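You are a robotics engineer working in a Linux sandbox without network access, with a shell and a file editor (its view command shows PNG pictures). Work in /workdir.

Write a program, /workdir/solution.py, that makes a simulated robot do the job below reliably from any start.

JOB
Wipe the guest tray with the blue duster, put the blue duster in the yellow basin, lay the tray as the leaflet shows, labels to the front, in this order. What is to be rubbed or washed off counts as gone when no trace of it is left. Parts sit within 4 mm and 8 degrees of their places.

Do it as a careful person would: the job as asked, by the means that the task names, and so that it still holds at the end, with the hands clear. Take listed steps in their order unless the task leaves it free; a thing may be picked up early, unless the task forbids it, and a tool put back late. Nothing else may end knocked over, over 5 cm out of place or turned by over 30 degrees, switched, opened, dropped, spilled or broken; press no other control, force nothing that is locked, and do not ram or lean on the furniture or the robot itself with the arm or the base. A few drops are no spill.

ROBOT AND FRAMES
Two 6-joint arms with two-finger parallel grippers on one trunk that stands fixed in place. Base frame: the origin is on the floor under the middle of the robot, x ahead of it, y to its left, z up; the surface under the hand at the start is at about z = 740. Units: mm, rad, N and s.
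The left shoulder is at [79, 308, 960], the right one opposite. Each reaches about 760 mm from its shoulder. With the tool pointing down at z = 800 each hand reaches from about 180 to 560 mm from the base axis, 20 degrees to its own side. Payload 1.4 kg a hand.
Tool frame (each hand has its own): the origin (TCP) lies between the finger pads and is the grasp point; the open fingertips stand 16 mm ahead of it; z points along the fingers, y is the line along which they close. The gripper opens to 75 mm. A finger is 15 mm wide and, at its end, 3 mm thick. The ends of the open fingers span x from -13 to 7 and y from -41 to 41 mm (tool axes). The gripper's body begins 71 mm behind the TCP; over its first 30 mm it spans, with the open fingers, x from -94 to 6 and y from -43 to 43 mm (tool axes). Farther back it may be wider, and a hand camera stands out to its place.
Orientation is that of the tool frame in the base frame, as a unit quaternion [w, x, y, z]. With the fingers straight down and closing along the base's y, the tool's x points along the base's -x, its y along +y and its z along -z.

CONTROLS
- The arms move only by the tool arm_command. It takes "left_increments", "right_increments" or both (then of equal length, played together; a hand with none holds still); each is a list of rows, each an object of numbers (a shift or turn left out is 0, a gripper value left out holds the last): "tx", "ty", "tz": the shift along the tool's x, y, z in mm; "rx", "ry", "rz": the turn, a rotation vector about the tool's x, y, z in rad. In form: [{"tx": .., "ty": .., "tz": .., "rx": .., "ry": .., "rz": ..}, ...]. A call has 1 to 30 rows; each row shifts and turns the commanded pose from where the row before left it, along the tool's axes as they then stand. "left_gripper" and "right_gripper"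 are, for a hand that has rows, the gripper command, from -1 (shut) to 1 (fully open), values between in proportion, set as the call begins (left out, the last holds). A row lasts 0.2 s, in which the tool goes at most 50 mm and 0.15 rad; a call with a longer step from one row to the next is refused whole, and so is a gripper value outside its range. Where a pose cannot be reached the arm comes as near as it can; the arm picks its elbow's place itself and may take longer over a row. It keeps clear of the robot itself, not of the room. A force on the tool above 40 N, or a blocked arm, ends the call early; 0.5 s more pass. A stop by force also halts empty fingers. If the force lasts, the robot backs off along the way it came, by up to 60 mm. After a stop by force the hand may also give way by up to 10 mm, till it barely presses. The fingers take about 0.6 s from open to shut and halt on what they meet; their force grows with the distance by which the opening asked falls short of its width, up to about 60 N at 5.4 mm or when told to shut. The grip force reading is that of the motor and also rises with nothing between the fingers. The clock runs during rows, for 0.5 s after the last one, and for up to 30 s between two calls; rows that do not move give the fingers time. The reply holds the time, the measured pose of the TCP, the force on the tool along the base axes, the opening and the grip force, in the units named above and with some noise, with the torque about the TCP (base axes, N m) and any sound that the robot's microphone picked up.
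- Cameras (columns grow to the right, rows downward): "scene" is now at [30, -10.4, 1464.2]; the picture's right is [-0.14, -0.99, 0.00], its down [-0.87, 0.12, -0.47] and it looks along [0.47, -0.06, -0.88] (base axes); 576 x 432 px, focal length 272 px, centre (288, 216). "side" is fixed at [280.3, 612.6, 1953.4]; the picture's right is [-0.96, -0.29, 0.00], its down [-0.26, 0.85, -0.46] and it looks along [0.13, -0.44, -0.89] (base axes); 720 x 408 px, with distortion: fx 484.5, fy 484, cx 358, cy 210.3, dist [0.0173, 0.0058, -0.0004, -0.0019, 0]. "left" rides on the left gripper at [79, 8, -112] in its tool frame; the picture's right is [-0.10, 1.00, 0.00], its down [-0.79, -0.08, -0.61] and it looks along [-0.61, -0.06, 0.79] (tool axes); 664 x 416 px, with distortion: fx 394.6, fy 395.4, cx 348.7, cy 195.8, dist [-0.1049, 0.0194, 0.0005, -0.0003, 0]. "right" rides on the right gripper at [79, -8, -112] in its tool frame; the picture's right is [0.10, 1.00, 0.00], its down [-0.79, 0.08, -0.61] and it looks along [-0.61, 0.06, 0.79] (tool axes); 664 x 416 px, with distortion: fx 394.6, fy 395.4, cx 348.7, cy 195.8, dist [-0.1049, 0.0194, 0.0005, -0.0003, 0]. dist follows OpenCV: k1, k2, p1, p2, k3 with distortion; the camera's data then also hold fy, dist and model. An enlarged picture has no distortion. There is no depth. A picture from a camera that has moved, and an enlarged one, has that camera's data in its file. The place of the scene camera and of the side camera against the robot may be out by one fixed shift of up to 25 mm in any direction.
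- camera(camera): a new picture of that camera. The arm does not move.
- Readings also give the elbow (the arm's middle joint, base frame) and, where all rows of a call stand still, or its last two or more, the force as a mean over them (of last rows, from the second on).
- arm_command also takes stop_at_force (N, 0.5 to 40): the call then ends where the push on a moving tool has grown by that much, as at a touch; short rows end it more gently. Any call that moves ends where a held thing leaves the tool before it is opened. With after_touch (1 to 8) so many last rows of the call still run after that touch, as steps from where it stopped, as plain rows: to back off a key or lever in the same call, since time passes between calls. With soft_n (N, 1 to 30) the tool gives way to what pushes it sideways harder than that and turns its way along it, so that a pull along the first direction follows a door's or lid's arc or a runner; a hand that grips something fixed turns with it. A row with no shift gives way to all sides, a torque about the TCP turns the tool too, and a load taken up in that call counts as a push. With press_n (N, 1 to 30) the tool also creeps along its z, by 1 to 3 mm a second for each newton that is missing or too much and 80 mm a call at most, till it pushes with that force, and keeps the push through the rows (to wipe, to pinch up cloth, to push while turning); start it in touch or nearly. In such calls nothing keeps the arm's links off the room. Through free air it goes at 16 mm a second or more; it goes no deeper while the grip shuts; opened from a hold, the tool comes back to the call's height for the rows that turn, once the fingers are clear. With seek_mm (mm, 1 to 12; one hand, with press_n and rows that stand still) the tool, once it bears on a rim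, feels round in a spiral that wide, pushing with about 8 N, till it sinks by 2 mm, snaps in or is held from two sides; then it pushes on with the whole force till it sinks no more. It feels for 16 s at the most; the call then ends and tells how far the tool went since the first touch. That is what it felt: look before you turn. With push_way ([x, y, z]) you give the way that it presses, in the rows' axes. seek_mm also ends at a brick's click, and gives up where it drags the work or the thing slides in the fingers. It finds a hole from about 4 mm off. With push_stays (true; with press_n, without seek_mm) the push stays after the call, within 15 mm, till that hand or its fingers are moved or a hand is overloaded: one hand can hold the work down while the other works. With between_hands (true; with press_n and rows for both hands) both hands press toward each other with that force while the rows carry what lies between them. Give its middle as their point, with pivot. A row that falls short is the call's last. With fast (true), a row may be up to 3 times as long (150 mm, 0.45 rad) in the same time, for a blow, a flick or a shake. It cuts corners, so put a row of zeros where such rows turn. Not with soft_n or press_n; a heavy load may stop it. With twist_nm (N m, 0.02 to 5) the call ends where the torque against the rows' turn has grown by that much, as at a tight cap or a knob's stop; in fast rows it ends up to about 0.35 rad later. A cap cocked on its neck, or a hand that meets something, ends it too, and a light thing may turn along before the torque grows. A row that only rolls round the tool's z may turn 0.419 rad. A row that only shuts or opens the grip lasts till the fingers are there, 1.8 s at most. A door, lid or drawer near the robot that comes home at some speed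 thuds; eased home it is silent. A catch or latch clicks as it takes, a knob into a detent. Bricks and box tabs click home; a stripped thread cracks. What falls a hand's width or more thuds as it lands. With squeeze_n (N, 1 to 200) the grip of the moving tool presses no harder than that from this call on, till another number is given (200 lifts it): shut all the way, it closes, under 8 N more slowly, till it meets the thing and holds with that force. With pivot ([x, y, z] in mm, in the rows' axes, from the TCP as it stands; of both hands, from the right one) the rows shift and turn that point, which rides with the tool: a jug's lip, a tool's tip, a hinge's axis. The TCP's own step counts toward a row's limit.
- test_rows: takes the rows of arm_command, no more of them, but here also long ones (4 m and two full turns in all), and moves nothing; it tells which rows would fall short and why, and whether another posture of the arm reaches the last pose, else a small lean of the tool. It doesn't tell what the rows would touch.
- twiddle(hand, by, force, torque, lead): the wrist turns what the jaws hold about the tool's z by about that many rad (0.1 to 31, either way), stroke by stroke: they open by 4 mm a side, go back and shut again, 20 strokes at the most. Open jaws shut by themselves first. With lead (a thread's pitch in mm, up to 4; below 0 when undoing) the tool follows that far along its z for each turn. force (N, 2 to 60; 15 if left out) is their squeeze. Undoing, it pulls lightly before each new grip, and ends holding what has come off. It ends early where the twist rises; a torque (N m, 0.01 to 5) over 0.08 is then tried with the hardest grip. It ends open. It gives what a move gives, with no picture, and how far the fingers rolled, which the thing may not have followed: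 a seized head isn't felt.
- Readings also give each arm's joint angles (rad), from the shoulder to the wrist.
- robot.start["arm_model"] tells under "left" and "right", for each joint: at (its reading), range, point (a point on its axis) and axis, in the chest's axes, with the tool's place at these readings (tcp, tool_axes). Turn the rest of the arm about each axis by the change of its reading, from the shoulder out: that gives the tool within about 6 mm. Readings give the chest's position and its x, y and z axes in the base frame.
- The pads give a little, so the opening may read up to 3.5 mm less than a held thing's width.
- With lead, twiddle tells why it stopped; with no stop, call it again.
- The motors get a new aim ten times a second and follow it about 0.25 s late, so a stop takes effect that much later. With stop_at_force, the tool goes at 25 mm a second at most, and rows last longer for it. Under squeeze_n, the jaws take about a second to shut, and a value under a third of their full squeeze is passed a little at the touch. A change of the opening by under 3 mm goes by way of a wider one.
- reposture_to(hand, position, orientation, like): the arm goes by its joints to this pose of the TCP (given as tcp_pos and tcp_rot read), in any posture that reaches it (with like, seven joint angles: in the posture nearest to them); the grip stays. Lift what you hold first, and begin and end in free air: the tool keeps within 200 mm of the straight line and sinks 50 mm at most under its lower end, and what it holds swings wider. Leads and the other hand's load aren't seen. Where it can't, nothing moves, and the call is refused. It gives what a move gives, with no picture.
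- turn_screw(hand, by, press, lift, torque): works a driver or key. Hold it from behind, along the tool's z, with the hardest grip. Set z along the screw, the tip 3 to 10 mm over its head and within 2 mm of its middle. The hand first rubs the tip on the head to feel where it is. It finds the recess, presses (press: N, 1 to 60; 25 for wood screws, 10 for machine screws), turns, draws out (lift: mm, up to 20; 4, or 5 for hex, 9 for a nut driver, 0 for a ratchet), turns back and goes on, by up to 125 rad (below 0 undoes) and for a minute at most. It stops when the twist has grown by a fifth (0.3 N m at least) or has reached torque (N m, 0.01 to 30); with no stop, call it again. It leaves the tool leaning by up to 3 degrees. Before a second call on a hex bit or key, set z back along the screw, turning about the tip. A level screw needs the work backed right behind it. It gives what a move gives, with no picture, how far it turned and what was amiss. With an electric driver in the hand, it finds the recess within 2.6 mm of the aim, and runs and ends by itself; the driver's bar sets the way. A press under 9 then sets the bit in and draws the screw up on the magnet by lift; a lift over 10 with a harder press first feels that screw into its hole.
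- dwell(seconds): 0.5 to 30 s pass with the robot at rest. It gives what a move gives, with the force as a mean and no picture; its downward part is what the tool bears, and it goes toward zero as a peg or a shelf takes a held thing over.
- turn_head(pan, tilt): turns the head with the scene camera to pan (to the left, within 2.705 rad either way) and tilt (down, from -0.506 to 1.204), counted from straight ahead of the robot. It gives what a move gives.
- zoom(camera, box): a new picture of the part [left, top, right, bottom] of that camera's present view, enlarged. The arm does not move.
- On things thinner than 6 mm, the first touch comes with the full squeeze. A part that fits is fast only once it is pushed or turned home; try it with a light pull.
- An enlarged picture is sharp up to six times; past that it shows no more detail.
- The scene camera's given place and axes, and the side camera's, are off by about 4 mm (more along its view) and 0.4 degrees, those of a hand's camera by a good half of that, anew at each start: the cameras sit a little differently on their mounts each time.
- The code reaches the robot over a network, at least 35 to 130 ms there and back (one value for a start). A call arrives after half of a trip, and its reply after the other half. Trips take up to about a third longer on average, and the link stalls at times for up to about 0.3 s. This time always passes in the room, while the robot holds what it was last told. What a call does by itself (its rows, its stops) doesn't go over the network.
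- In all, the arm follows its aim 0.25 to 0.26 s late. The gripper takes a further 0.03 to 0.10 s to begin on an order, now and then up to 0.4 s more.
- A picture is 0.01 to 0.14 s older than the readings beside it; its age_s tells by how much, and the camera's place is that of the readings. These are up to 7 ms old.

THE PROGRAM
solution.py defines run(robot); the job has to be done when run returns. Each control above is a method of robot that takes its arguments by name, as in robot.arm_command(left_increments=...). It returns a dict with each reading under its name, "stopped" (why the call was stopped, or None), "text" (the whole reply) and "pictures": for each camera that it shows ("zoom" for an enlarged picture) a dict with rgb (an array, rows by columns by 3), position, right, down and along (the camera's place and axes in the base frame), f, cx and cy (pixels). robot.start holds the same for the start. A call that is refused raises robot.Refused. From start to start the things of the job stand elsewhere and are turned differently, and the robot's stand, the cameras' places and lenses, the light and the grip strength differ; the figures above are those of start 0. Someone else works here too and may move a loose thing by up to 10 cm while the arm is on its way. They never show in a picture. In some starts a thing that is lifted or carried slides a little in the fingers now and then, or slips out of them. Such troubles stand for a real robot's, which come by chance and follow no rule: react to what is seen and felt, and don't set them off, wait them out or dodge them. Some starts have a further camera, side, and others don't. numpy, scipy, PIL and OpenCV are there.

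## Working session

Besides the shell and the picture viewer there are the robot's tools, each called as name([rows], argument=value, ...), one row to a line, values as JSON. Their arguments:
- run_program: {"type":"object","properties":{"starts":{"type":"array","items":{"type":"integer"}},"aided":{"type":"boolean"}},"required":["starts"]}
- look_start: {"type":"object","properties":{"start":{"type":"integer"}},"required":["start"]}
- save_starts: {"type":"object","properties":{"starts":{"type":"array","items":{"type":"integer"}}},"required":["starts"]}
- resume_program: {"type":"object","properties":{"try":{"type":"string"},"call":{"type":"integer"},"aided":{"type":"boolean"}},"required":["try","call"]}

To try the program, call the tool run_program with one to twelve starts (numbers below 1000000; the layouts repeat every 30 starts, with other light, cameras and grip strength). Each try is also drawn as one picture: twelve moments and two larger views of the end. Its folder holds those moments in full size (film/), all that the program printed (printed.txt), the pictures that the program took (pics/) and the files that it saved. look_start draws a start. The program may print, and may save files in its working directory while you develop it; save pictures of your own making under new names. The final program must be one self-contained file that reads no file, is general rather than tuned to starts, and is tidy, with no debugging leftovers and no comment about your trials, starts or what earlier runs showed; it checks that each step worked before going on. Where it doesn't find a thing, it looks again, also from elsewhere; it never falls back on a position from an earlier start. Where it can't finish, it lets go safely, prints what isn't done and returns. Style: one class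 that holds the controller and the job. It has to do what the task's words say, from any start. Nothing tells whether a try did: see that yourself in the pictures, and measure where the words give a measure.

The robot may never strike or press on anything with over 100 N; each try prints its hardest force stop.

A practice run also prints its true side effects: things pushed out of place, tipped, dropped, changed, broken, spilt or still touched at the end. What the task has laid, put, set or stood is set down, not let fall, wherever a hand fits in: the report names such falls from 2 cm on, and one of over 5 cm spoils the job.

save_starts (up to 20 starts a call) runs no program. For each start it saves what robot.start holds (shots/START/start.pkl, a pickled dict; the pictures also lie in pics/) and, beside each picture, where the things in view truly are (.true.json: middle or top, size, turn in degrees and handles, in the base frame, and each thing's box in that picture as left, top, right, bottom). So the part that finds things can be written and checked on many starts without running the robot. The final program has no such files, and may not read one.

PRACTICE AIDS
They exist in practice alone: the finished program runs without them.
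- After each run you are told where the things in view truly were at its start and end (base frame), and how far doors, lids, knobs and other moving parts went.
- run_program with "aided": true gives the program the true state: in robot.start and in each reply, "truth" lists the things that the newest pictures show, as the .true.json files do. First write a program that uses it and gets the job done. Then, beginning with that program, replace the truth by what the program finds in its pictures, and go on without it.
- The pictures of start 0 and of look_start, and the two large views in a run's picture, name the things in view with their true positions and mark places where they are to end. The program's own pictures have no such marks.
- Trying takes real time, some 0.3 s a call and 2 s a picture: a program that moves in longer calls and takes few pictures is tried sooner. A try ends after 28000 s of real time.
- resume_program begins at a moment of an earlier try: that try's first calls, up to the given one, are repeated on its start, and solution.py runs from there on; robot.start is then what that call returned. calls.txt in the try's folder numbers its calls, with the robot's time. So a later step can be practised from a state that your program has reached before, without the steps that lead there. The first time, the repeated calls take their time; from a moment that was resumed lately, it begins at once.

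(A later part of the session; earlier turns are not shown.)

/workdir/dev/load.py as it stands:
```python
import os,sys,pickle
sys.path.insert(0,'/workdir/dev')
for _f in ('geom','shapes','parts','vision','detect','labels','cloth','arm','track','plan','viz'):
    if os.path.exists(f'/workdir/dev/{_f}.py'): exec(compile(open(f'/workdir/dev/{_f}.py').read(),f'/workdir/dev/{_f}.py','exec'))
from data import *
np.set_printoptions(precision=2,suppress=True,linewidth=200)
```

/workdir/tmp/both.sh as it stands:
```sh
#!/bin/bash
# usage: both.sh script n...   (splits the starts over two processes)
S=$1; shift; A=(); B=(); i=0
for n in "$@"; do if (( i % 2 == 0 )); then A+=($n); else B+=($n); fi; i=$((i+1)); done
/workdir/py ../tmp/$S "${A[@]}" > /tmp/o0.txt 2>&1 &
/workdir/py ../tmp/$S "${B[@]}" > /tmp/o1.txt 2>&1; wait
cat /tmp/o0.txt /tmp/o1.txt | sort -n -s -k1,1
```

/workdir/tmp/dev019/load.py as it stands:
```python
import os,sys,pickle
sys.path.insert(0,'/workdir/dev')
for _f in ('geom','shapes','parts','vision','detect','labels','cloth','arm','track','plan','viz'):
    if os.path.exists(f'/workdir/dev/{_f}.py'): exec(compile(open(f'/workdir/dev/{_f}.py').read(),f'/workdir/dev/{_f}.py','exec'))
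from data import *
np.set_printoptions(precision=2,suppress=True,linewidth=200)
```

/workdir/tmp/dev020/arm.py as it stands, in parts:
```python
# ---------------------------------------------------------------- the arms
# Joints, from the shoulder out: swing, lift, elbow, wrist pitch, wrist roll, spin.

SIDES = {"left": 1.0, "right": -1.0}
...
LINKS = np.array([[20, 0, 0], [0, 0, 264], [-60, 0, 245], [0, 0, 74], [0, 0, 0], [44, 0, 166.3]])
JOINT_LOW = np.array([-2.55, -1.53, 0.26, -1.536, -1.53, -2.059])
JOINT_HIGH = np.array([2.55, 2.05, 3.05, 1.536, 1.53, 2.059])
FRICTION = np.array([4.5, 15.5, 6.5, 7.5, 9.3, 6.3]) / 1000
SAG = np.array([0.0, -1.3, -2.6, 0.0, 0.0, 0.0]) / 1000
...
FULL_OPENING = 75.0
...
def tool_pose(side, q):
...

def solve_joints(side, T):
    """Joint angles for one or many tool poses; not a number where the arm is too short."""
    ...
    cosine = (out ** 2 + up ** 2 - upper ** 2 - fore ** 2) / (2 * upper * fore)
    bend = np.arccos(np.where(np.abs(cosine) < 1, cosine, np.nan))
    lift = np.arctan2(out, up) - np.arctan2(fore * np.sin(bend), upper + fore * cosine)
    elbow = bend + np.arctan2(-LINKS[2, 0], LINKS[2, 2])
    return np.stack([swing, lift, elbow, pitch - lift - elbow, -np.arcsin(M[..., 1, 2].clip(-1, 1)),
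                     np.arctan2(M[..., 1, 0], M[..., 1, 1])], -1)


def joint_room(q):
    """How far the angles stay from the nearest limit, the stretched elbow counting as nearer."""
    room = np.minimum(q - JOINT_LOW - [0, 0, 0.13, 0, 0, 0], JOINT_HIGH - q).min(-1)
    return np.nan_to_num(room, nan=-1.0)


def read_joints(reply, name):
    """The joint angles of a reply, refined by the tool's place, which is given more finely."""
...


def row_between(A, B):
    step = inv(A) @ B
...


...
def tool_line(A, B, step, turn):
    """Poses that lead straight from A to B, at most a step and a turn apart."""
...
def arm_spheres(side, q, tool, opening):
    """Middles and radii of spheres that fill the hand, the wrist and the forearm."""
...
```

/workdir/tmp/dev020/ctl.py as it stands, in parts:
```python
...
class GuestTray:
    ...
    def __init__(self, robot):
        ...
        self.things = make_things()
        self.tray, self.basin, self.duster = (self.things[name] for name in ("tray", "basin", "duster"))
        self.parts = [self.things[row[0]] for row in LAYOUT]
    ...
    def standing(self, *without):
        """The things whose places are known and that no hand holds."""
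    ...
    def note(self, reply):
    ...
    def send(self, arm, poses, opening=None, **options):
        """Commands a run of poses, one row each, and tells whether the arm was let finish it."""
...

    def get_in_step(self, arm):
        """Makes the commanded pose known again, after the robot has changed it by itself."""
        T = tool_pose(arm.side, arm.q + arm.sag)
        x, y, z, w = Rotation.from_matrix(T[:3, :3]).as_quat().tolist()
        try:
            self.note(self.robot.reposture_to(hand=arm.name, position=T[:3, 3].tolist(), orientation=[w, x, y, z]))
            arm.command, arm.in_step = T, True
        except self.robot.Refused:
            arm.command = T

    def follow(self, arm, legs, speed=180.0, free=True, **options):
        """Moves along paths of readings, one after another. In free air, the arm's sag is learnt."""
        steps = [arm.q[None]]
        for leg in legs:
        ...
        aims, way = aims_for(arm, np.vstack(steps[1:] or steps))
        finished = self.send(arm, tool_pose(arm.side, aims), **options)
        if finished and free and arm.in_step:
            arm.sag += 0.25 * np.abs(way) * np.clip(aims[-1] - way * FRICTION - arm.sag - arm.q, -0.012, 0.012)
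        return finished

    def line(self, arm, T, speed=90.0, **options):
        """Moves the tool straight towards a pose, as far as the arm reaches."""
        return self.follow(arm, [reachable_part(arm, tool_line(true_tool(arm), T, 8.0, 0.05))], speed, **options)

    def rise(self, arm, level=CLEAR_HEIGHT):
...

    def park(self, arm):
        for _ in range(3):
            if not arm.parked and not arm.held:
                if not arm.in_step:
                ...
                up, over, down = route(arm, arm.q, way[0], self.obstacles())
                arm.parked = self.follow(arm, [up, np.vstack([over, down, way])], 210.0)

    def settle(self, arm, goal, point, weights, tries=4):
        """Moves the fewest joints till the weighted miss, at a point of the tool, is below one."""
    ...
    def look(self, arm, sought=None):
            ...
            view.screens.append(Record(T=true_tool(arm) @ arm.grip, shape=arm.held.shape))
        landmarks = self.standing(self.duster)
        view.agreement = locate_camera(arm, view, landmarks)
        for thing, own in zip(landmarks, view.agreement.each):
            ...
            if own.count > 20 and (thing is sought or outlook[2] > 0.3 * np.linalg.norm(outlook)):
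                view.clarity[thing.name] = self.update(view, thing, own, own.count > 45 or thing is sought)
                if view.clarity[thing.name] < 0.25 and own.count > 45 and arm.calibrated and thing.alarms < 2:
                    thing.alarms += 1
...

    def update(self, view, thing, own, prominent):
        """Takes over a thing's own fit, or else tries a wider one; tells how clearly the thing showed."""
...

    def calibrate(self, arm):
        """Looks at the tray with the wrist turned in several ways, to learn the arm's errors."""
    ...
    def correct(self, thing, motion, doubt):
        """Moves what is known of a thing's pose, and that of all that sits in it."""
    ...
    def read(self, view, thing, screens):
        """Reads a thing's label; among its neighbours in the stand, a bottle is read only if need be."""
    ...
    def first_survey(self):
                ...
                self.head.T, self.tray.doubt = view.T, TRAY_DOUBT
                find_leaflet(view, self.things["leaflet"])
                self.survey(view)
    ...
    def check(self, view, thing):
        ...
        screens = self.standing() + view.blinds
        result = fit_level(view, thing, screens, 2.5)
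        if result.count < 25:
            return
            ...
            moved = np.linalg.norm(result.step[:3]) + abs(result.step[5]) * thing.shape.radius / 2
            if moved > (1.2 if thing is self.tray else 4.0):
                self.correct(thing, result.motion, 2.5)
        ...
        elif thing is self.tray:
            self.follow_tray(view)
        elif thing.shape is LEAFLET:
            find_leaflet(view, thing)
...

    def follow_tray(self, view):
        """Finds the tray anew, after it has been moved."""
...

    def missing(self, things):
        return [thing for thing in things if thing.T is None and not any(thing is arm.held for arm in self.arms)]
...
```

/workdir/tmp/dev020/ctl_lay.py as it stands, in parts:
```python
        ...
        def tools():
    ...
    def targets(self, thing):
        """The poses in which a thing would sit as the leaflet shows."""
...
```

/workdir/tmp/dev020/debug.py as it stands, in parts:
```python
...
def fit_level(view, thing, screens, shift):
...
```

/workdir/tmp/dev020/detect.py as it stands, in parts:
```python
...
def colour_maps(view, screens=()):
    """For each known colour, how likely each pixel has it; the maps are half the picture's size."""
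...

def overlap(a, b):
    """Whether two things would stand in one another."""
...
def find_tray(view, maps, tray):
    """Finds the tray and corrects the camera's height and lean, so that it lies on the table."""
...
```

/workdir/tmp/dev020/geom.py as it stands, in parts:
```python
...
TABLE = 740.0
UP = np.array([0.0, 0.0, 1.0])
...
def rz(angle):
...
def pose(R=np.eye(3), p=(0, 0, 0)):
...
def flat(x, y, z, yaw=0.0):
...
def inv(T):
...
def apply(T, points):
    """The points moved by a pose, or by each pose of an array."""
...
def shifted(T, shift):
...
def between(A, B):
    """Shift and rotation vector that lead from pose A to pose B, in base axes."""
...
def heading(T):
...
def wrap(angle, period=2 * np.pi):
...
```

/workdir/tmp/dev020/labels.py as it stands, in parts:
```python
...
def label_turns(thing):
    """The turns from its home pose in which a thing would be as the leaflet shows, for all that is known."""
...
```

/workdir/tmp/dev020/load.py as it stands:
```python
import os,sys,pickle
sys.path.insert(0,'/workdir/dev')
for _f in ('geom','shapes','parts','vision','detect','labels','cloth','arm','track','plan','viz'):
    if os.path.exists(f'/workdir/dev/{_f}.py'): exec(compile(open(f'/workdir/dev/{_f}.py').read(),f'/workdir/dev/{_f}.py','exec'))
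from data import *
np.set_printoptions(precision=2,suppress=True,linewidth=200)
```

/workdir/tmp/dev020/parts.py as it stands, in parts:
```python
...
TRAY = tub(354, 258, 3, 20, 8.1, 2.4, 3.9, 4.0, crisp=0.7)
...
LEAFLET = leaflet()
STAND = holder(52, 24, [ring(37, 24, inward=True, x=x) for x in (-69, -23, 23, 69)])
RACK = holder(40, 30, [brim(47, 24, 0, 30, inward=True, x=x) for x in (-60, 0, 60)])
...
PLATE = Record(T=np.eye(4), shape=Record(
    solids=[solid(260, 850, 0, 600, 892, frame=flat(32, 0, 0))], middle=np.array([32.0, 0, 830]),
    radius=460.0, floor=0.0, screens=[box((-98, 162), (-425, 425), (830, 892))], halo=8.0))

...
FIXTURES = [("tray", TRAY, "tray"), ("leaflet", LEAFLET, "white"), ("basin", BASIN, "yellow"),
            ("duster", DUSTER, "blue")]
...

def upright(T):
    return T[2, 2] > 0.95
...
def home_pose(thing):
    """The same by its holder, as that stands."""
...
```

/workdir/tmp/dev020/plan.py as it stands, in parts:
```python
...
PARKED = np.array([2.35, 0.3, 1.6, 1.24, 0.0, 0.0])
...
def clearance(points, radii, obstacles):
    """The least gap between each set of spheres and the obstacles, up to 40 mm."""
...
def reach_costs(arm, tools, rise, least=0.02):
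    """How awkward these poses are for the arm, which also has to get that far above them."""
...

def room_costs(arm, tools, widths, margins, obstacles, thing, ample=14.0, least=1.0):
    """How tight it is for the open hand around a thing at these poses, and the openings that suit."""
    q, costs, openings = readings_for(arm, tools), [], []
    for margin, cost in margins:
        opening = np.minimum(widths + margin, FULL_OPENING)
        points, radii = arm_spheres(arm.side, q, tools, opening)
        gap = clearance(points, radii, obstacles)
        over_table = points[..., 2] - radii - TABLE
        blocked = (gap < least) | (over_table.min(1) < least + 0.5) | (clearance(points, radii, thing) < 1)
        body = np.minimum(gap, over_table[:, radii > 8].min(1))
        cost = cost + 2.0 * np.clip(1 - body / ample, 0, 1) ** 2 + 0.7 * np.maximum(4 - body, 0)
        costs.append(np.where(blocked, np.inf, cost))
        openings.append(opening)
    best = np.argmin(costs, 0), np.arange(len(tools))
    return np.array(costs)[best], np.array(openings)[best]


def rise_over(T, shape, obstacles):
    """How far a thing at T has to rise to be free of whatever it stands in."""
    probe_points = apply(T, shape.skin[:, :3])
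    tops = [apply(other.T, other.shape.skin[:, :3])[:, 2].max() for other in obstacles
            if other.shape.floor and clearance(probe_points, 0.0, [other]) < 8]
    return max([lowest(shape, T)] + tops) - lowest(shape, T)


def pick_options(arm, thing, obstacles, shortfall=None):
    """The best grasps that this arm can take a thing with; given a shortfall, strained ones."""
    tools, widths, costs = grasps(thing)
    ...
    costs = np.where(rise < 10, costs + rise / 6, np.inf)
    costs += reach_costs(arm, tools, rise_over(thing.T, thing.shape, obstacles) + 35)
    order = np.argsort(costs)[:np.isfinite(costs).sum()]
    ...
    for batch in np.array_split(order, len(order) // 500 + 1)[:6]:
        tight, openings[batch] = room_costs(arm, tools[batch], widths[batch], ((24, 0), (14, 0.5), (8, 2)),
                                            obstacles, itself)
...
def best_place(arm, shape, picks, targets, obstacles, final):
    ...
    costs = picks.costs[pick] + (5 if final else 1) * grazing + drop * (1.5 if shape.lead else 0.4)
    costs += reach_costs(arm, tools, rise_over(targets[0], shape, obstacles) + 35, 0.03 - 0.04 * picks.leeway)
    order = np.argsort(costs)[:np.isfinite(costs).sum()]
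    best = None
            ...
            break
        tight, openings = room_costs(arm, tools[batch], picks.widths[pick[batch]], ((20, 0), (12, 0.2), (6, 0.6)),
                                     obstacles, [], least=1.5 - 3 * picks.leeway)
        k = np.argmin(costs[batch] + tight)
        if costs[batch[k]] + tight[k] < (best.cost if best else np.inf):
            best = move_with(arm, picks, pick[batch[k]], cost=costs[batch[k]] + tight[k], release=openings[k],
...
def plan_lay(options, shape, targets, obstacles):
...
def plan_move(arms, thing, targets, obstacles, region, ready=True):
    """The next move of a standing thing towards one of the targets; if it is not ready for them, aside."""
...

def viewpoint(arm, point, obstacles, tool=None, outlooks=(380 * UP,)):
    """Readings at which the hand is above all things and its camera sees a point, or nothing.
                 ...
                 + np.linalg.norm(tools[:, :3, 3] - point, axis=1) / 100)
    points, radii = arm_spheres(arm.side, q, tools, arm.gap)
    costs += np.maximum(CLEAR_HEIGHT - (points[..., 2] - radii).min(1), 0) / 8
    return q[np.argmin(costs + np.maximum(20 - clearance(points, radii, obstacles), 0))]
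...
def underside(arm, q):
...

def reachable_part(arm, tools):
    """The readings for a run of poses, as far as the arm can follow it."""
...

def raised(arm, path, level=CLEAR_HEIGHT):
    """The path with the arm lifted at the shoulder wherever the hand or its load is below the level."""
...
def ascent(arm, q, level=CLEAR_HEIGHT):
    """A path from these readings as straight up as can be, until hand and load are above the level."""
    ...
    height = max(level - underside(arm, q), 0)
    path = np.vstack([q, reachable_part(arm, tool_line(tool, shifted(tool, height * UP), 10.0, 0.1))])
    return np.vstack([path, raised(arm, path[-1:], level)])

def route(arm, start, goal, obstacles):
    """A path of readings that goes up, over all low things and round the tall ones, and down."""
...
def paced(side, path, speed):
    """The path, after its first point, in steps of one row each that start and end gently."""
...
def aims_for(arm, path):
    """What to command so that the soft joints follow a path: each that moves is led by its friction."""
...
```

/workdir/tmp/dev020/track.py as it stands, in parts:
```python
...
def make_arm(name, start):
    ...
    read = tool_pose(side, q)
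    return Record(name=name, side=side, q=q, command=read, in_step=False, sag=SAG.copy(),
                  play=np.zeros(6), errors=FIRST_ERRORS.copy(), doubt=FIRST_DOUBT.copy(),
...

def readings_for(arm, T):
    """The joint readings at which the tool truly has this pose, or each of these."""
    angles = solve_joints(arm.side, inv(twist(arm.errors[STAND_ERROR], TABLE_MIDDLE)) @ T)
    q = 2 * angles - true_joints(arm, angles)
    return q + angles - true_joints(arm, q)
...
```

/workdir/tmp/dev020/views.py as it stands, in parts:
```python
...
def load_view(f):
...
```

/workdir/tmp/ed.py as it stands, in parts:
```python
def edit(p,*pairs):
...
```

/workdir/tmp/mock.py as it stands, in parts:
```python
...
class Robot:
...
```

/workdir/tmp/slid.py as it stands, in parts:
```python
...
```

```bash
cd /workdir && cat > tmp/sim.py <<'E'
from views import *
def arms_at(m=None,side=None):
    st=pickle.load(open('/workdir/shots/0/start.pkl','rb')); A=[make_arm(n,st) for n in SIDES]
    for a in A:
        a.q=PARKED*[a.side,1,1,1,1,1]
        if m is not None and a.name==side: a.q=m['q']; a.gap=m['gap']
    return A
def world(run,s,k):
    f=glob.glob(f'/workdir/runs/{run}_start{s}/v{k:03d}*.jpg')[0]; v,W,m,st=load_view(f)
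    m2=pickle.load(open(sorted(glob.glob(f'/workdir/runs/{run}_start{s}/v002*.pkl'))[0],'rb'))
    O=[apply(T,W[n].shape.skin[:,:3]) for n,T in m2['things'].items() if T is not None and n!='leaflet']
    return v,W,m,st,ConvexHull(np.vstack(O)[:,:2]).equations,arms_at(m,os.path.basename(f).split('_')[1])
def fmt(v): return None if v is None else f"<{v.kind} {v.arm.name} cost {v.cost:.1f} w{v.width:.0f} op{v.opening:.0f}/{v.release:.0f} drop {v.drop} tilt{np.degrees(np.arccos(np.clip(-v.tool[2, 2], -1, 1))):.0f} q{readings_for(v.arm,v.tool).round(2)} to {v.target[:3, 3].round()}>"
E
cat > tmp/t.py <<'E'
from sim import *
v,W,m,st,region,A=world('020',14,34); th=W['soap dish']; ob=[t for t in st if t is not th]+[PLATE]
mv=plan_move(A,th,home_pose(th)@pose(rz(label_turns(th))),ob,region); print(fmt(mv)); a=mv.arm
q=readings_for(a,mv.tool); top=758
goal=ascent(a,q,underside(a,q)+top+22-mv.tool[2,3])[-1]; print('from',a.q,'goal',goal,tool_pose(1,goal)[:3,3], 'got',world('020',14,35)[2]['q'])
legs=route(a,a.q,goal,st+[PLATE]); steps=[a.q[None]]
for leg in legs:
    if len(leg) and np.abs(leg - steps[-1][-1]).max() > 0.0015: steps.append(paced(a.side,np.vstack([steps[-1][-1],leg]),180))
P=np.vstack(steps[1:]); aims,_=aims_for(a,P)
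for p,c in zip(P,aims): print(p,tool_pose(1,p)[:3,3],tool_pose(1,c)[:3,3])
E
./py ../tmp/t.py
```

```text
<lay left cost 1.4 w58 op75/70 drop 2.5 tilt10 q[ 0.44  1.22  0.76  1.05 -0.14 -0.88] to [263. 123. 744.]>
from [ 0.4   1.09  0.52  1.38 -0.14 -0.92] goal [ 0.44  1.2   0.72  1.1  -0.14 -0.88] [531.09 511.91 782.1 ] got [ 0.45  1.25  0.72  1.05 -0.18 -0.86]
[ 0.42  1.12  0.48  1.38 -0.14 -0.9 ] [536.94 501.13 886.34] [537.77 505.42 881.4 ]
[ 0.44  1.14  0.43  1.38 -0.14 -0.88] [537.85 514.58 886.32] [537.65 520.75 881.25]
[ 0.44  1.17  0.43  1.38 -0.14 -0.88] [535.26 513.36 868.86] [534.9  519.43 863.72]
[ 0.44  1.21  0.47  1.35 -0.14 -0.88] [531.29 511.53 842.17] [528.08 516.16 833.51]
[ 0.44  1.19  0.58  1.26 -0.14 -0.88] [531.22 511.63 825.36] [531.75 517.92 833.  ]
[ 0.44  1.19  0.68  1.16 -0.14 -0.88] [531.15 511.81 798.48] [527.3  515.79 789.82]
[ 0.44  1.2   0.72  1.1  -0.14 -0.88] [531.09 511.91 782.1 ] [527.03 515.65 773.45]
```

```bash
cd /workdir && sed -n 234,256p runs/020_start5/trace.txt | cut -c1-200; n=$(grep -n "look v102" runs/020_start5/trace.txt | cut -d: -f1); sed -n "$((n-4)),$((n+30))p" runs/020_start5/trace.txt | cut -c1-200; python3 - <<'E'
import pickle,glob,numpy as np
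np.set_printoptions(precision=2,suppress=True)
for k in (39,40,41,102,103,104,106):
    for f in glob.glob(f'/workdir/runs/020_start5/v{k:03d}*.pkl'):
        m=pickle.load(open(f,'rb')); print(f[-32:],m.get('q'))
E
```

```text
lay( soap dish )
take( soap dish <lay left cost 4.8 w58 op75/70 tilt35 to [485.  45. 744.]> )
  #216 343.2 arm left_in=17 tcp [624. 309. 896.] lag [  6. -12.  -5.   5.  -6.  -3.] F [-1.3, 0.2, -1.0] gap 71.8 
  look v039_left_soap_dish <sup 0.70 n283 [ 0.2 -0.2 -0.3] [ 0.  3. -2.]>  soap dish:1.09[0.8 0.6] 
  #218 345.8 arm left_gr=1.0 left_in=9 tcp [663. 370. 759.] lag [  2. -35.  -3.  -8.  -4.   0.] F [3.9, 0.0, -0.5] gap 74.9 
  look v040_left_soap_dish <sup 0.57 n176 [-19.6   0.9 -26.4] [-14.  83.   5.]>  soap dish:0.99[ 0.8 -0.1] 
  #220 346.9 arm left_in=2 tcp [666. 367. 764.] lag [ 1. 21. 25. 11. 18. -4.] F [2.1, -1.1, 5.9] gap 74.4 
  #221 348.1 arm left_in=3 tcp [665. 366. 764.] lag [  2.   6.  30. -11.   7.   1.] F [-1.8, -0.2, 3.3] gap 74.5 
  #222 349.3 arm left_in=3 tcp [665. 366. 764.] lag [ 0.  8. 28. -6. 15.  6.] F [0.0, -1.1, 5.6] gap 74.4 
  #223 350.4 arm left_in=3 tcp [665. 366. 764.] lag [  0.   6.  35. -10.  16.   2.] F [0.9, -0.1, 3.9] gap 74.4 
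 settle -> 3
  #224 352.8 arm squeeze=20.0 left_gr=-1.0 left_in=2 tcp [666. 365. 764.] lag [ 0. 14. 16. 11.  7. -0.] F [0.3, -0.1, 3.3] gap 57.9 
 take -> True
put( <lay left cost 2.6 w58 op58/70 tilt38 to [485.  45. 744.]> )
  #225 358.0 arm left_in=23 tcp [435.  55. 789.] lag [ -4.   9.   6. -18.  -7.  -2.] F [0.5, 0.4, 0.2] gap 57.9 
  look v041_left_soap_dish <sup 0.73 n586 [ 11.9 -12.4  19.7] [-38. -65.  -3.]>  
 fit_grip -> [<sup 0.27 n137 [-0.4 -1.2 -0.5] [-4. 32. -2.]> <sup 0.39 n133 [-1.2 -0.   6. ] [  1. 138.  12.]>]
  #227 361.0 arm left_in=10 tcp [448.  42. 778.] lag [ -4.   5.  12. -34.  -8.  11.] F [-0.2, 0.8, -0.3] gap 57.9 
  look v042_left_soap_dish <sup 0.73 n542 [ 0.9 -0.6  1.2] [ 2. -0.  1.]>  
 fit_grip -> [<sup 0.39 n113 [ 0.   0.8 -0.2] [ 5. 23.  1.]> <sup 0.35 n37 [-4.  -0.1  9.4] [  7. 217.   2.]>]
  #229 362.2 arm left_in=2 tcp [450.  38. 782.] lag [ -3.  -6.   8. -32.  -7.   8.] F [0.2, 0.1, -0.8] gap 57.9 
  #230 363.2 arm left_in=2 tcp [450.  39. 782.] lag [ -1.  -6.   4. -29. -11.   2.] F [0.3, -0.8, -1.2] gap 57.9 
  #231 364.2 arm left_in=2 tcp [452.  39. 783.] lag [ -0.  -6.   6. -28. -12.   3.] F [-0.3, -0.1, -1.0] gap 57.9 
  #451 701.8 arm right_i=18 tcp [282. 123. 888.] lag [  1.  12. -10.   4. -10.  -6.] F [-0.9, -1.3, -1.2] gap 74.2 
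  look v101_right_dental_kit <sup 0.91 n119 [12.9 -4.2 -2. ] [-18. -17.  -5.]>  dental kit:1.15[-1.1  0.5] 
   label dental kit [0. 1.]
  #453 703.7 arm right_g=0.23 right_i=4 tcp [271. 148. 868.] lag [  1.   7. -28.  18.  -8.   6.] F [1.1, 3.0, 0.3] gap 53.5 
  look v102_right_dental_kit <sup 0.91 n79 [ 0.2 -0.2  0.3] [-0. -0.  2.]>  dental kit:1.14[0.1 0.1] 
   label dental kit [0. 1.]
  #455 705.2 arm right_i=4 tcp [270. 147. 828.] lag [ -3.  20.  -8.   1.   1. -10.] F [-0.7, -2.7, -0.6] gap 45.9 
 settle -> 0
  #456 707.7 arm squeeze=15.0 right_g=-1.0 right_i=2 tcp [271. 147. 824.] lag [ -1.  13. -13.  12.  -1.  -5.] F [0.2, -1.2, 0.2] gap 21.3 
 take -> True
put( <lay right cost 0.3 w21 op21/41 tilt20 to [ 542. -118.  749.]> )
  #457 714.3 arm right_i=30 tcp [ 526. -107.  940.] lag [ -45.  -75.  370. -303.   38.  128.] F [2.9, 0.8, -0.4] gap 21.3 
  #458 716.3 arm right_i=7 tcp [ 551. -124.  916.] lag [-1. 63. -2. 33. -6.  6.] F [0.5, -0.7, 6.9] gap 21.5 
  look v103_right_dental_kit <sup 0.68 n407 [16.7 11.7 26.4] [ 29. -69.   7.]>  carton rack:0.83[-0.4  0.2] 
 fit_grip -> [<sup 0.55 n78 [ 0.   2.  -0.2] [-2.  1.  0.]> <sup 0.89 n70 [ 1.4  1.7 -0. ] [ 22. 237. -14.]>]
 inspect -> False
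 put -> False
put( <lay right cost 1.7 w22 op22/42 tilt22 to [ 542. -118.  749.]> )
  #460 720.1 arm right_i=14 tcp [ 549. -109.  889.] lag [  2.  20. -11.   4.   7.  -3.] F [0.3, -0.1, 0.0] gap 21.5 
  look v104_right_dental_kit <sup 0.16 n479 [ 1.1  0.3 -2.2] [-12.   6.  14.]> UNPLACED bottle stand:0.06[0. 0.] back glass:0.02[0. 0.] front glass:0.06[0. 0.] DISTURBED
 fit_grip -> [<sup 0.94 n40 [ 0.2  0.1 -1. ] [-2.  2. -1.]> <sup 0.95 n40 [ 1.2  0.1 -1.3] [-2.  4. -0.]>]
 inspect -> False
 put -> False
  #462 722.1 arm right_i=5 tcp [ 546. -112.  958.] lag [  1. -20. -15.  13.   0.   1.] F [0.3, -0.2, -0.9] gap 21.5 
survey( )
  overview v105_scene
   fit vanity kit <sup 0.73 n32 [-0.4  2.2 -0. ] [-0.  0.  6.]>
   fit conditioner <sup 0.79 n107 [-0.2 -2.1 -0. ] [ 0. -0.  0.]>
   fit back glass <sup 0.00 n0 [0. 0. 0.] [0. 0. 0.]>
   fit front glass <sup 0.00 n0 [0. 0. 0.] [0. 0. 0.]>
   fit back cover <sup 0.00 n0 [0. 0. 0.] [0. 0. 0.]>
   fit front cover <sup 0.00 n0 [0. 0. 0.] [0. 0. 0.]>
put( <lay right cost 1.7 w22 op22/42 tilt33 to [ 542. -118.  749.]> )
  #475 725.6 arm right_i=7 tcp [ 549. -113.  886.] lag [-2. 17. -9.  0. -4.  5.] F [-0.9, -1.7, 0.2] gap 21.5 
  look v106_right_dental_kit <sup 0.58 n401 [-19.3 -10.5 -23.4] [-20.  65.   2.]>  
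0_start5/v039_left_soap_dish.pkl [-0.03  1.07  0.57  1.1  -0.31 -0.7 ]
0_start5/v040_left_soap_dish.pkl [ 0.05  1.31  0.68  0.65 -0.38 -0.56]
0_start5/v041_left_soap_dish.pkl [-0.67  0.61  1.9   0.13 -0.37 -0.55]
start5/v102_right_dental_kit.pkl [ 1.1   1.03  0.71  1.42 -0.36 -1.59]
start5/v103_right_dental_kit.pkl [0.37 0.86 0.86 1.05 0.17 0.34]
start5/v104_right_dental_kit.pkl [0.43 0.69 1.32 0.58 0.25 0.32]
start5/v106_right_dental_kit.pkl [0.42 0.69 1.32 0.58 0.24 0.32]
```

```bash
cd /workdir && cat > tmp/t.py <<'E'
from reg import *
def ev(r,sh): return r.count*(r.support-0.5*sh.crisp)
R=[]
for s in map(int,sys.argv[1:]):
    for f,m,true in series('020',s):
        head='scene' in f; name=' '.join(os.path.basename(f)[:-4].split('_')[2:])
        names=[n for n in ('bottle stand','carton rack','tray') if m['things'][n] is not None and n in true and m.get('held')!=n and (head or n==name)]
        if not names or head and m['things']['soap'] is None and m['things']['shampoo'] is None: continue
        v,W,m,st=load_view(f)
        for n in names:
            th=W[n]; scr=[x for x in v.screens if x is not th]
            r=fit_level(v,th,scr,0.7 if n=='tray' else 2.5)
            if n=='tray':
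                w=fit_level(v,th,scr,2.5); R.append((s,f[-22:],n,head,true[n].err,r.support,r.count,r.step,w.support,w.count,w.step)); continue
            alt=[]
            for d in (-60,-46,-30,-15,15,30,46,60):
                t=Record(shape=th.shape,T=th.T@flat(d,0,0)); q=fit_level(v,t,scr,4.0)
                if np.linalg.norm((q.motion@t.T-r.motion@th.T)[:3,3])>5: alt.append((ev(q,th.shape),q.support,q.count,d))
            R.append((s,os.path.basename(f)[:9],n,head,true[n].err,r.support,r.count,ev(r,th.shape),max(alt)))
pickle.dump(R,open(f'/workdir/tmp/r{sys.argv[1]}.pkl','wb'))
E
time tmp/both.sh t.py 0 1 5 6 7 13 14 15 16 17; cat > tmp/t2.py <<'E'
from load import *
R=sum((pickle.load(open(f'/workdir/tmp/r{k}.pkl','rb')) for k in (0,1)),[])
T=[r for r in R if r[2]=='tray']
ok=[r for r in T if np.linalg.norm(r[4][:2])<3]
print('tray ok',len(ok),np.percentile([r[5] for r in ok],[0,5,20,50]),'step',np.percentile([np.linalg.norm(r[7][:2]) for r in ok],[50,90,100]))
for r in T:
    if np.linalg.norm(r[4][:2])>=3 and r[0]==6 or np.linalg.norm(r[10][:2])>2 : print(r[0],r[1],r[4].round(),'%.2f %d'%r[5:7],r[7][:2],'%.2f %d'%r[8:10],r[10][:2])
for head in (0,1):
  for n in ('bottle stand','carton rack'):
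    S=[r for r in R if r[2]==n and r[3]==head]
    ok=[r for r in S if np.linalg.norm(r[4])<5]; print(n,head,len(ok),'sup',np.percentile([r[5] for r in ok],[0,5,50]),'gain',np.sort([(r[8][0]-r[7])/r[6] for r in ok if r[6]>25])[-5:])
    print('  wrong',[(r[0],r[1][1:4],round(np.linalg.norm(r[4])),round(r[5],2),round((r[8][0]-r[7])/max(r[6],1),2)) for r in S if np.linalg.norm(r[4])>=5])
E
./py ../tmp/t2.py | sed 's/np.float64//g' | cut -c1-1500
```

```text
tray ok 170 [0.58 0.78 0.82 0.85] step [0.14 0.27 1.3 ]
6 _start6/v193_scene.jpg [-0.  0.  0.] 0.77 250 [-0.21 -0.17] 0.90 196 [-7.8  -0.08]
6 _start6/v209_scene.jpg [-8.  0.  0.] 0.92 193 [-0.02 -0.01] 0.92 193 [-0.03 -0.01]
6 _start6/v211_scene.jpg [-8.  0.  0.] 0.92 191 [-0.03 -0.  ] 0.92 191 [-0.03 -0.  ]
bottle stand 0 29 sup [0.86 0.87 0.92] gain [-0.14 -0.14 -0.13 -0.13 -0.12]
  wrong [(0, '191', 45, (0.65), (0.12)), (16, '039', 47, (0.55), (0.16)), (16, '040', 46, (0.68), (0.13)), (16, '041', 46, (0.63), (0.14)), (16, '045', 46, (0.38), (0.09)), (16, '068', 49, (0.47), (0.09)), (16, '070', 49, (0.47), (0.09)), (16, '072', 49, (0.47), (0.09)), (16, '074', 49, (0.47), (0.09)), (16, '179', 50, (0.47), (0.08)), (16, '180', 51, (0.43), (0.05)), (16, '186', 46, (0.34), (0.09)), (16, '188', 48, (0.57), (0.05)), (6, '028', 46, (0.77), (0.19)), (6, '029', 45, (0.8), (0.32)), (6, '030', 45, (0.8), (0.19)), (6, '034', 45, (0.77), (0.19))]
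carton rack 0 39 sup [0.77 0.81 0.89] gain [-0.15 -0.14 -0.14 -0.14 -0.11]
  wrong []
bottle stand 1 145 sup [0.   0.   0.81] gain [-0.11 -0.11 -0.11 -0.1  -0.09]
  wrong [(0, '147', 8, (0.77), (-0.25)), (0, '153', 30, (0.42), (0.3)), (0, '159', 29, (0.41), (0.35)), (0, '163', 28, (0.39), (0.33)), (0, '187', 27, (0.38), (0.32)), (0, '207', 45, (0.47), (0.28)), (16, '060', 50, (0.49), (0.12)), (16, '067', 46, (0.49), (0.12)), (16, '069', 49, (0.49), (0.12)), (16, '071', 49, (0.49), (0.12)), (16, '073', 49, (0.49), (0.12)), (16, '105', 52, (0.49), (0.12)), (16, '107', 46, (0.49), (0.12)), (16, '178', 50, (0.48), (0.13)), (16, '201', 49, (0.44), (0.14)), (16, '264', 87, (0.05), (0.05)), (6, '041', 45, (0.61), (0.32)), (6, '044', 45, (0.61), (0.33)), (6, '063', 45, (0.61), (0.33)), (6, '092', 46, (0.61), (0.33)), (6, '123', 45, (0.6), (0.36)), (6, '140', 46, (0.54), (0.39)), (6, '157', 48, (0.52), (0.37)), (6, '159', 46, (0.53), (0.35)), (6, '161', 47, (0.53), (0.41)), (6, '185', 46, (0.55), (0.4)), (6, '193', 46, (0.56), (0.41)), (6, '209', 46, (0.53), (0.38)), (6, '211', 47, (0.54), (0.4))]
carton rack 1 176 sup [0.   0.65 0.8 ] gain [-0.14 -0.14 -0.13 -0.13 -0.13]
  wrong []
real	1m47.636s
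user	3m15.632s
sys	0m4.834s
```

```bash
cd /workdir
cat > /tmp/e.py <<'E'
exec(open('tmp/ed.py').read())
edit('dev/arm.py',
 ("JOINT_LOW = np.array([-2.55, -1.53, 0.26, -1.536, -1.53, -2.059])","JOINT_LOW = np.array([-2.55, -1.53, 0.58, -1.536, -1.53, -2.059])"),
 ("# Joints, from the shoulder out: swing, lift, elbow, wrist pitch, wrist roll, spin.\n",
  "# Joints, from the shoulder out: swing, lift, elbow, wrist pitch, wrist roll, spin. The elbow is\n# kept bent, since a nearly straight arm follows its commands poorly.\n"),
 (("def solve_joints(side, T):","    wrist = "),'''def solve_joints(side, T, least_elbow=None):
    """Joint angles for one or many tool poses; not a number where the arm is too short.

    Given a least angle for the elbow, the arm falls short of a pose rather than stretch beyond it.
    """
'''),
 (("    bend = np.arccos(np.where(","    return np.stack([swing"),'''    crook = np.arctan2(-LINKS[2, 0], LINKS[2, 2])
    if least_elbow is not None:
        cosine = np.minimum(cosine, np.cos(least_elbow - crook))
    bend = np.arccos(np.where(np.abs(cosine) < 1, cosine, np.nan))
    lift = np.arctan2(out, up) - np.arctan2(fore * np.sin(bend), upper + fore * cosine)
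    elbow = bend + crook
'''),
 (("def joint_room(q):","def read_joints"),'''def joint_room(q):
    """How far the angles stay from the nearest limit."""
    return np.nan_to_num(np.minimum(q - JOINT_LOW, JOINT_HIGH - q).min(-1), nan=-1.0)


'''),
 ("def row_between(A, B):",'''def robot_joints(side, q):
    """The angles as the robot counts them."""
    return np.array([-side * q[0], q[1], 0, q[2], q[3], np.pi / 2 - side * q[4], -side * q[5]])


def row_between(A, B):'''))
edit('dev/track.py',
 ("def readings_for(arm, T):","def readings_for(arm, T, least_elbow=None):"),
 ("TABLE_MIDDLE)) @ T)\n","TABLE_MIDDLE)) @ T, least_elbow)\n"))
edit('dev/detect.py',
 ("def overlap(a, b):",'''def outweighs(result, rival, shape, margin):
    """Whether a fit has clearly more edges found than its rival, beyond those that chance would give."""
    gain = sum(sign * each.count * (each.support - 0.5 * shape.crisp) for sign, each in ((1, result), (-1, rival)))
    return gain > margin * max(result.count, rival.count)


def refit(view, thing, screens, shift):
    """A level fit. A holder with a row of like holes is also tried further along its length."""
    best = fit_level(view, thing, screens, shift)
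    others = [screen for screen in screens if screen is not thing]
    doubtful = (thing.shape is STAND or thing.shape is RACK) and best.count > 25 and best.support < 0.85
    for slide in (-60, -45, -30, -15, 15, 30, 45, 60) if doubtful else ():
        trial = Record(shape=thing.shape, T=thing.T @ flat(slide, 0, 0))
        result = fit_level(view, trial, others, 4.0)
        if outweighs(result, best, thing.shape, 0.03):
            best, result.motion = result, result.motion @ trial.T @ inv(thing.T)
    return best


def overlap(a, b):'''))
edit('dev/plan.py',
 (("def room_costs(","def rise_over"),'''def room_costs(arm, tools, widths, margins, obstacles, thing, ample=14.0, least=1.0):
    """How tight it is for the open hand around a thing at these poses, and the openings that suit.

    The margins rise; an opening suits only if the fingers can pass through all narrower ones.
    """
    q, costs, openings, blocked = readings_for(arm, tools), [], [], False
    for margin, cost in margins:
        opening = np.minimum(widths + margin, FULL_OPENING)
        points, radii = arm_spheres(arm.side, q, tools, opening)
        gap = clearance(points, radii, obstacles)
        over_table = points[..., 2] - radii - TABLE
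        blocked |= (gap < least) | (over_table.min(1) < least + 0.5) | (clearance(points, radii, thing) < 0.5)
        body = np.minimum(gap, over_table[:, radii > 8].min(1))
        cost = cost + 2.0 * np.clip(1 - body / ample, 0, 1) ** 2 + 0.7 * np.maximum(4 - body, 0)
        costs.append(np.where(blocked, np.inf, cost))
        openings.append(opening)
    best = np.argmin(costs, 0), np.arange(len(tools))
    return np.array(costs)[best], np.array(openings)[best]


def sight_costs(arm, tools, point, obstacles):
    """What it costs at these poses that something stands between the hand's camera and a point."""
    rays = apply(tools, arm.mount[:3, 3]) - point
    return 1.5 * (clearance(point + np.linspace(0.15, 0.7, 8)[:, None] * rays[:, None], 0.0, obstacles) < 3)


'''),
 (("def rise_over","def pick_options"),'''def rise_over(T, shape, obstacles, gap):
    """How far a thing at T has to rise to be above all that comes within a gap of it."""
    points = apply(T, shape.skin[:, :3])
    tops = [top_of(other.shape, other.T) for other in obstacles
            if other.shape.floor is not None and clearance(points, 0.0, [other]) < gap]
    return max(tops + [points[:, 2].min()]) - points[:, 2].min()


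'''),
 ("rise_over(thing.T, thing.shape, obstacles) + 35)","rise_over(thing.T, thing.shape, obstacles, 15) + 25)"),
 ("((24, 0), (14, 0.5), (8, 2))","((8, 2), (14, 0.5), (24, 0))"),
 ("((20, 0), (12, 0.2), (6, 0.6))","((6, 0.6), (12, 0.2), (20, 0))"),
 ("    costs += reach_costs(arm, tools, rise_over(targets[0], shape, obstacles) + 35, 0.03 - 0.04 * picks.leeway)\n",
  "    costs += reach_costs(arm, tools, rise_over(targets[0], shape, obstacles, 20) + 15, 0.03 - 0.04 * picks.leeway)\n"),
 ("        k = np.argmin(costs[batch] + tight)\n","        if final and shape.lead:\n            tight += sight_costs(arm, tools[batch], targets[0, :3, 3] + 35 * UP, obstacles)\n        k = np.argmin(costs[batch] + tight)\n"),
 ("    points, radii = arm_spheres(arm.side, q, tools, arm.gap)\n    costs += np.maximum(CLEAR","    points, radii = arm_spheres(arm.side, q, tools, arm.gap)\n    costs += 4 * np.maximum(0.8 - q[:, 2], 0) + np.maximum(CLEAR"),
 (("def reachable_part","def raised"),'''def reachable_part(arm, tools, least_elbow=JOINT_LOW[2] - 0.03):
    """The readings for a run of poses, as far as the arm can follow it."""
    path = readings_for(arm, tools, least_elbow)
    return path[np.cumsum(joint_room(path + [0, 0, 0.1, 0, 0, 0]) < 0) == 0]


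'''),
 ("    path = np.vstack([q, reachable_part(arm, tool_line(tool, shifted(tool, height * UP), 10.0, 0.1))])\n",
  "    upward = tool_line(tool, shifted(tool, height * UP), 10.0, 0.1)\n    path = np.vstack([q, reachable_part(arm, upward, np.clip(q[2], JOINT_LOW[2], 0.7))])\n"),
)
edit('dev/parts.py',
 ("def upright(T):","def top_of(shape, T):\n    return apply(T, shape.skin[:, :3])[:, 2].max()\n\n\ndef upright(T):"))
E
python3 /tmp/e.py; grep -n "\.floor" dev/*.py | cut -c1-170
```

```text
dev/cloth.py:39:    grid = level_grid(np.c_[-FLOOR_HALF, FLOOR_HALF], 0.7, TRAY.floor)
dev/ctl_wipe.py:20:                spots = apply(self.tray.T, level_grid(((-90, 91), (-45, 46)), 15, TRAY.floor).reshape(-1, 3))
dev/ctl_wipe.py:80:                self.move_duster(arm, self.basin.T @ flat(0, 0, BASIN.floor, np.arange(4) * np.pi / 2))
dev/detect.py:164:                return thing.T[2, 3] + thing.shape.floor
dev/parts.py:193:    return T @ flat(*thing.spot, thing.holder.shape.floor)
dev/plan.py:96:            if other.shape.floor is not None and clearance(points, 0.0, [other]) < gap]
```

```bash
cd /workdir && cat > /tmp/e.py <<'E'
exec(open('tmp/ed.py').read())
edit('dev/plan.py',
 (("def rise_over","def pick_options"),'''def hover_height(T, shape, obstacles):
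    """How far above the pose T a thing is safely clear of all low things next to that place."""
    points = apply(T, shape.skin[:, :3])
    tops = [top_of(other.shape, other.T) for other in obstacles
            if other is not PLATE and other.shape is not LEAFLET and clearance(points, 0.0, [other]) < 20]
    return max(tops + [points[:, 2].min()]) - points[:, 2].min() + 18


'''),
 ("rise_over(thing.T, thing.shape, obstacles, 15) + 25)","40.0)"),
 ("rise_over(targets[0], shape, obstacles, 20) + 15,","hover_height(targets[0], shape, obstacles),"),
 ("def viewpoint(",'''def plan_nudge(arms, thing, obstacles):
    """A move that slides a holder, with what sits in it, to its place."""
    home = home_pose(thing)
    target = home @ pose(rz(heading(thing.T) - heading(home) - wrap(heading(thing.T) - heading(home), 2 * np.pi / thing.shape.turns)))
    move = plan_lay([(arm, pick_options(arm, thing, obstacles)) for arm in arms], thing.shape, target[None], obstacles)
    if move:
        move.kind = "draw"
    return move


def viewpoint('''))
edit('dev/parts.py',("radius=460.0, floor=0.0, screens","radius=460.0, screens"))
edit('dev/track.py',("in_step=False, sag=SAG.copy()","in_step=False, sag=SAG.copy()"))
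edit('dev/ctl.py',
 (("    def get_in_step(self, arm):","    def follow("),'''    def get_in_step(self, arm):
        """Makes the commanded pose known again, and bends the elbow if it has come too straight."""
        q = arm.q + SAG + max(JOINT_LOW[2] - arm.q[2], 0) * np.array([0, -0.9, 1.5, -0.6, 0, 0])
        T = tool_pose(arm.side, q)
        x, y, z, w = Rotation.from_matrix(T[:3, :3]).as_quat().tolist()
        try:
            self.note(self.robot.reposture_to(hand=arm.name, position=T[:3, 3].tolist(), orientation=[w, x, y, z],
                                              like=robot_joints(arm.side, q).tolist()))
            arm.command, arm.in_step, arm.sag = T, True, SAG.copy()
        except self.robot.Refused:
            arm.command = tool_pose(arm.side, arm.q + SAG)

'''),
 (("        finished = self.send(arm, tool_pose(arm.side, aims), **options)","    def line("),'''        finished = self.send(arm, tool_pose(arm.side, aims), **options)
        ends = tool_pose(arm.side, np.array([steps[-1][-1], arm.q]))[:, :3, 3]
        if free and np.linalg.norm(ends[0] - ends[1]) > 13:
            return False
        if finished and free and arm.in_step:
            arm.sag += 0.25 * np.abs(way) * np.clip(aims[-1] - way * FRICTION - arm.sag - arm.q, -0.012, 0.012)
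        return finished

'''),
 ('"""Moves along paths of readings, one after another. In free air, the arm\'s sag is learnt."""',
  '"""Moves along paths of readings, one after another. In free air it has to arrive, and learns the sag."""'),
 ("                arm.parked = self.follow(arm, [up, np.vstack([over, down, way])], 210.0)\n",
  "                arm.parked = self.follow(arm, [up, np.vstack([over, down, way])], 210.0)\n                arm.in_step = False\n"),
 ("    def park(self, arm):\n",'    def park(self, arm):\n        """Takes an empty hand aside. What the other arm does may change the command that it holds there."""\n'),
 ("        landmarks = self.standing(self.duster)\n","        landmarks = self.standing(self.duster, self.leaflet)\n"),
 ('self.tray, self.basin, self.duster = (self.things[name] for name in ("tray", "basin", "duster"))',
  'self.tray, self.leaflet, self.basin, self.duster = (self.things[row[0]] for row in FIXTURES)'),
 ('self.things["leaflet"]','self.leaflet'),
 ("                view.clarity[thing.name] = self.update(view, thing, own, own.count > 45 or thing is sought)\n",
  "                view.clarity[thing.name] = self.update(view, thing, own, thing is sought)\n"),
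 (("    def update(self","    def calibrate"),'''    def update(self, view, thing, own, sought):
        """Takes over a thing's own fit, or a wider one if that is better; tells how clearly the thing showed."""
        shape, placed = thing.shape, view.agreement.placed
        clear = own.support > 0.55 * shape.crisp
        if thing is not self.tray and clear and placed:
            self.correct(thing, own.T @ inv(thing.T), max(own.doubt, 0.6))
        weak = not clear and (sought or own.count > 45) or sought and own.support < 0.85 and shape.radius > 90
        if thing is not self.tray and weak and (placed or view.agreement.count < 2 * own.count):
            wider = refit(view, thing, view.screens, 7.0)
            if wider.count > 0.7 * own.count and wider.support > 0.75 * shape.crisp and outweighs(wider, own, shape, 0.03):
                self.correct(thing, wider.motion, 2.5)
                own = wider
        return own.support / shape.crisp

'''),
 (("        result = fit_level(view, thing, screens, 2.5)\n","            if moved > (1.2"),'''        result = refit(view, thing, screens, 0.7 if thing is self.tray else 2.5)
        if result.count < 25:
            return
        if result.support > (0.85 if thing is self.tray else 0.55) * thing.shape.crisp:
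            self.read(Record(**{**vars(view), "T": inv(result.motion) @ view.T}), thing, screens)
            change = between(thing.T, result.motion @ thing.T)
            moved = np.linalg.norm(change[:3]) + abs(change[5]) * thing.shape.radius / 2
'''),
 ("            self.follow_tray(view)\n","            self.follow_tray(view, result)\n"),
 (("    def follow_tray","    def missing"),'''    def follow_tray(self, view, unmoved):
        """Finds the tray anew, and takes that over if it shows better there than in the fit where it was."""
        trial = Record(shape=TRAY, T=None)
        find_tray(Record(**vars(view)), colour_maps(view), trial)
        result = trial.T is not None and fit_level(view, trial, self.standing(self.tray) + view.blinds, 1.5)
        if result and outweighs(result, unmoved, TRAY, 0.08):
            T = result.motion @ trial.T
            turn = wrap(heading(T) - heading(self.tray.T), np.pi)
            self.correct(self.tray, flat(*T[:3, 3], heading(self.tray.T) + turn) @ inv(self.tray.T), 2.5)

'''))
E
python3 /tmp/e.py; grep -n "leaflet" dev/ctl*.py | cut -c1-160
```

```text
dev/ctl.py:22:        self.tray, self.leaflet, self.basin, self.duster = (self.things[row[0]] for row in FIXTURES)
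dev/ctl.py:178:        landmarks = self.standing(self.duster, self.leaflet)
dev/ctl.py:272:                find_leaflet(view, self.leaflet)
dev/ctl.py:274:                outlines = [apply(thing.T, thing.shape.skin[:, :3]) for thing in self.standing(self.leaflet)]
dev/ctl.py:320:            find_leaflet(view, thing)
dev/ctl.py:357:        hidden_by_parts, hidden_by_leaflet = (
dev/ctl.py:359:            for screens in (self.standing(self.leaflet), self.standing(*self.parts)))
dev/ctl.py:360:        unseen = 0.03 + hidden_by_parts + 0.1 * hidden_by_leaflet
dev/ctl_lay.py:201:        """Whether a part sits in its holder, and on the tray, as the leaflet shows, for all that is known."""
dev/ctl_lay.py:216:        """The poses in which a thing would sit as the leaflet shows."""
```

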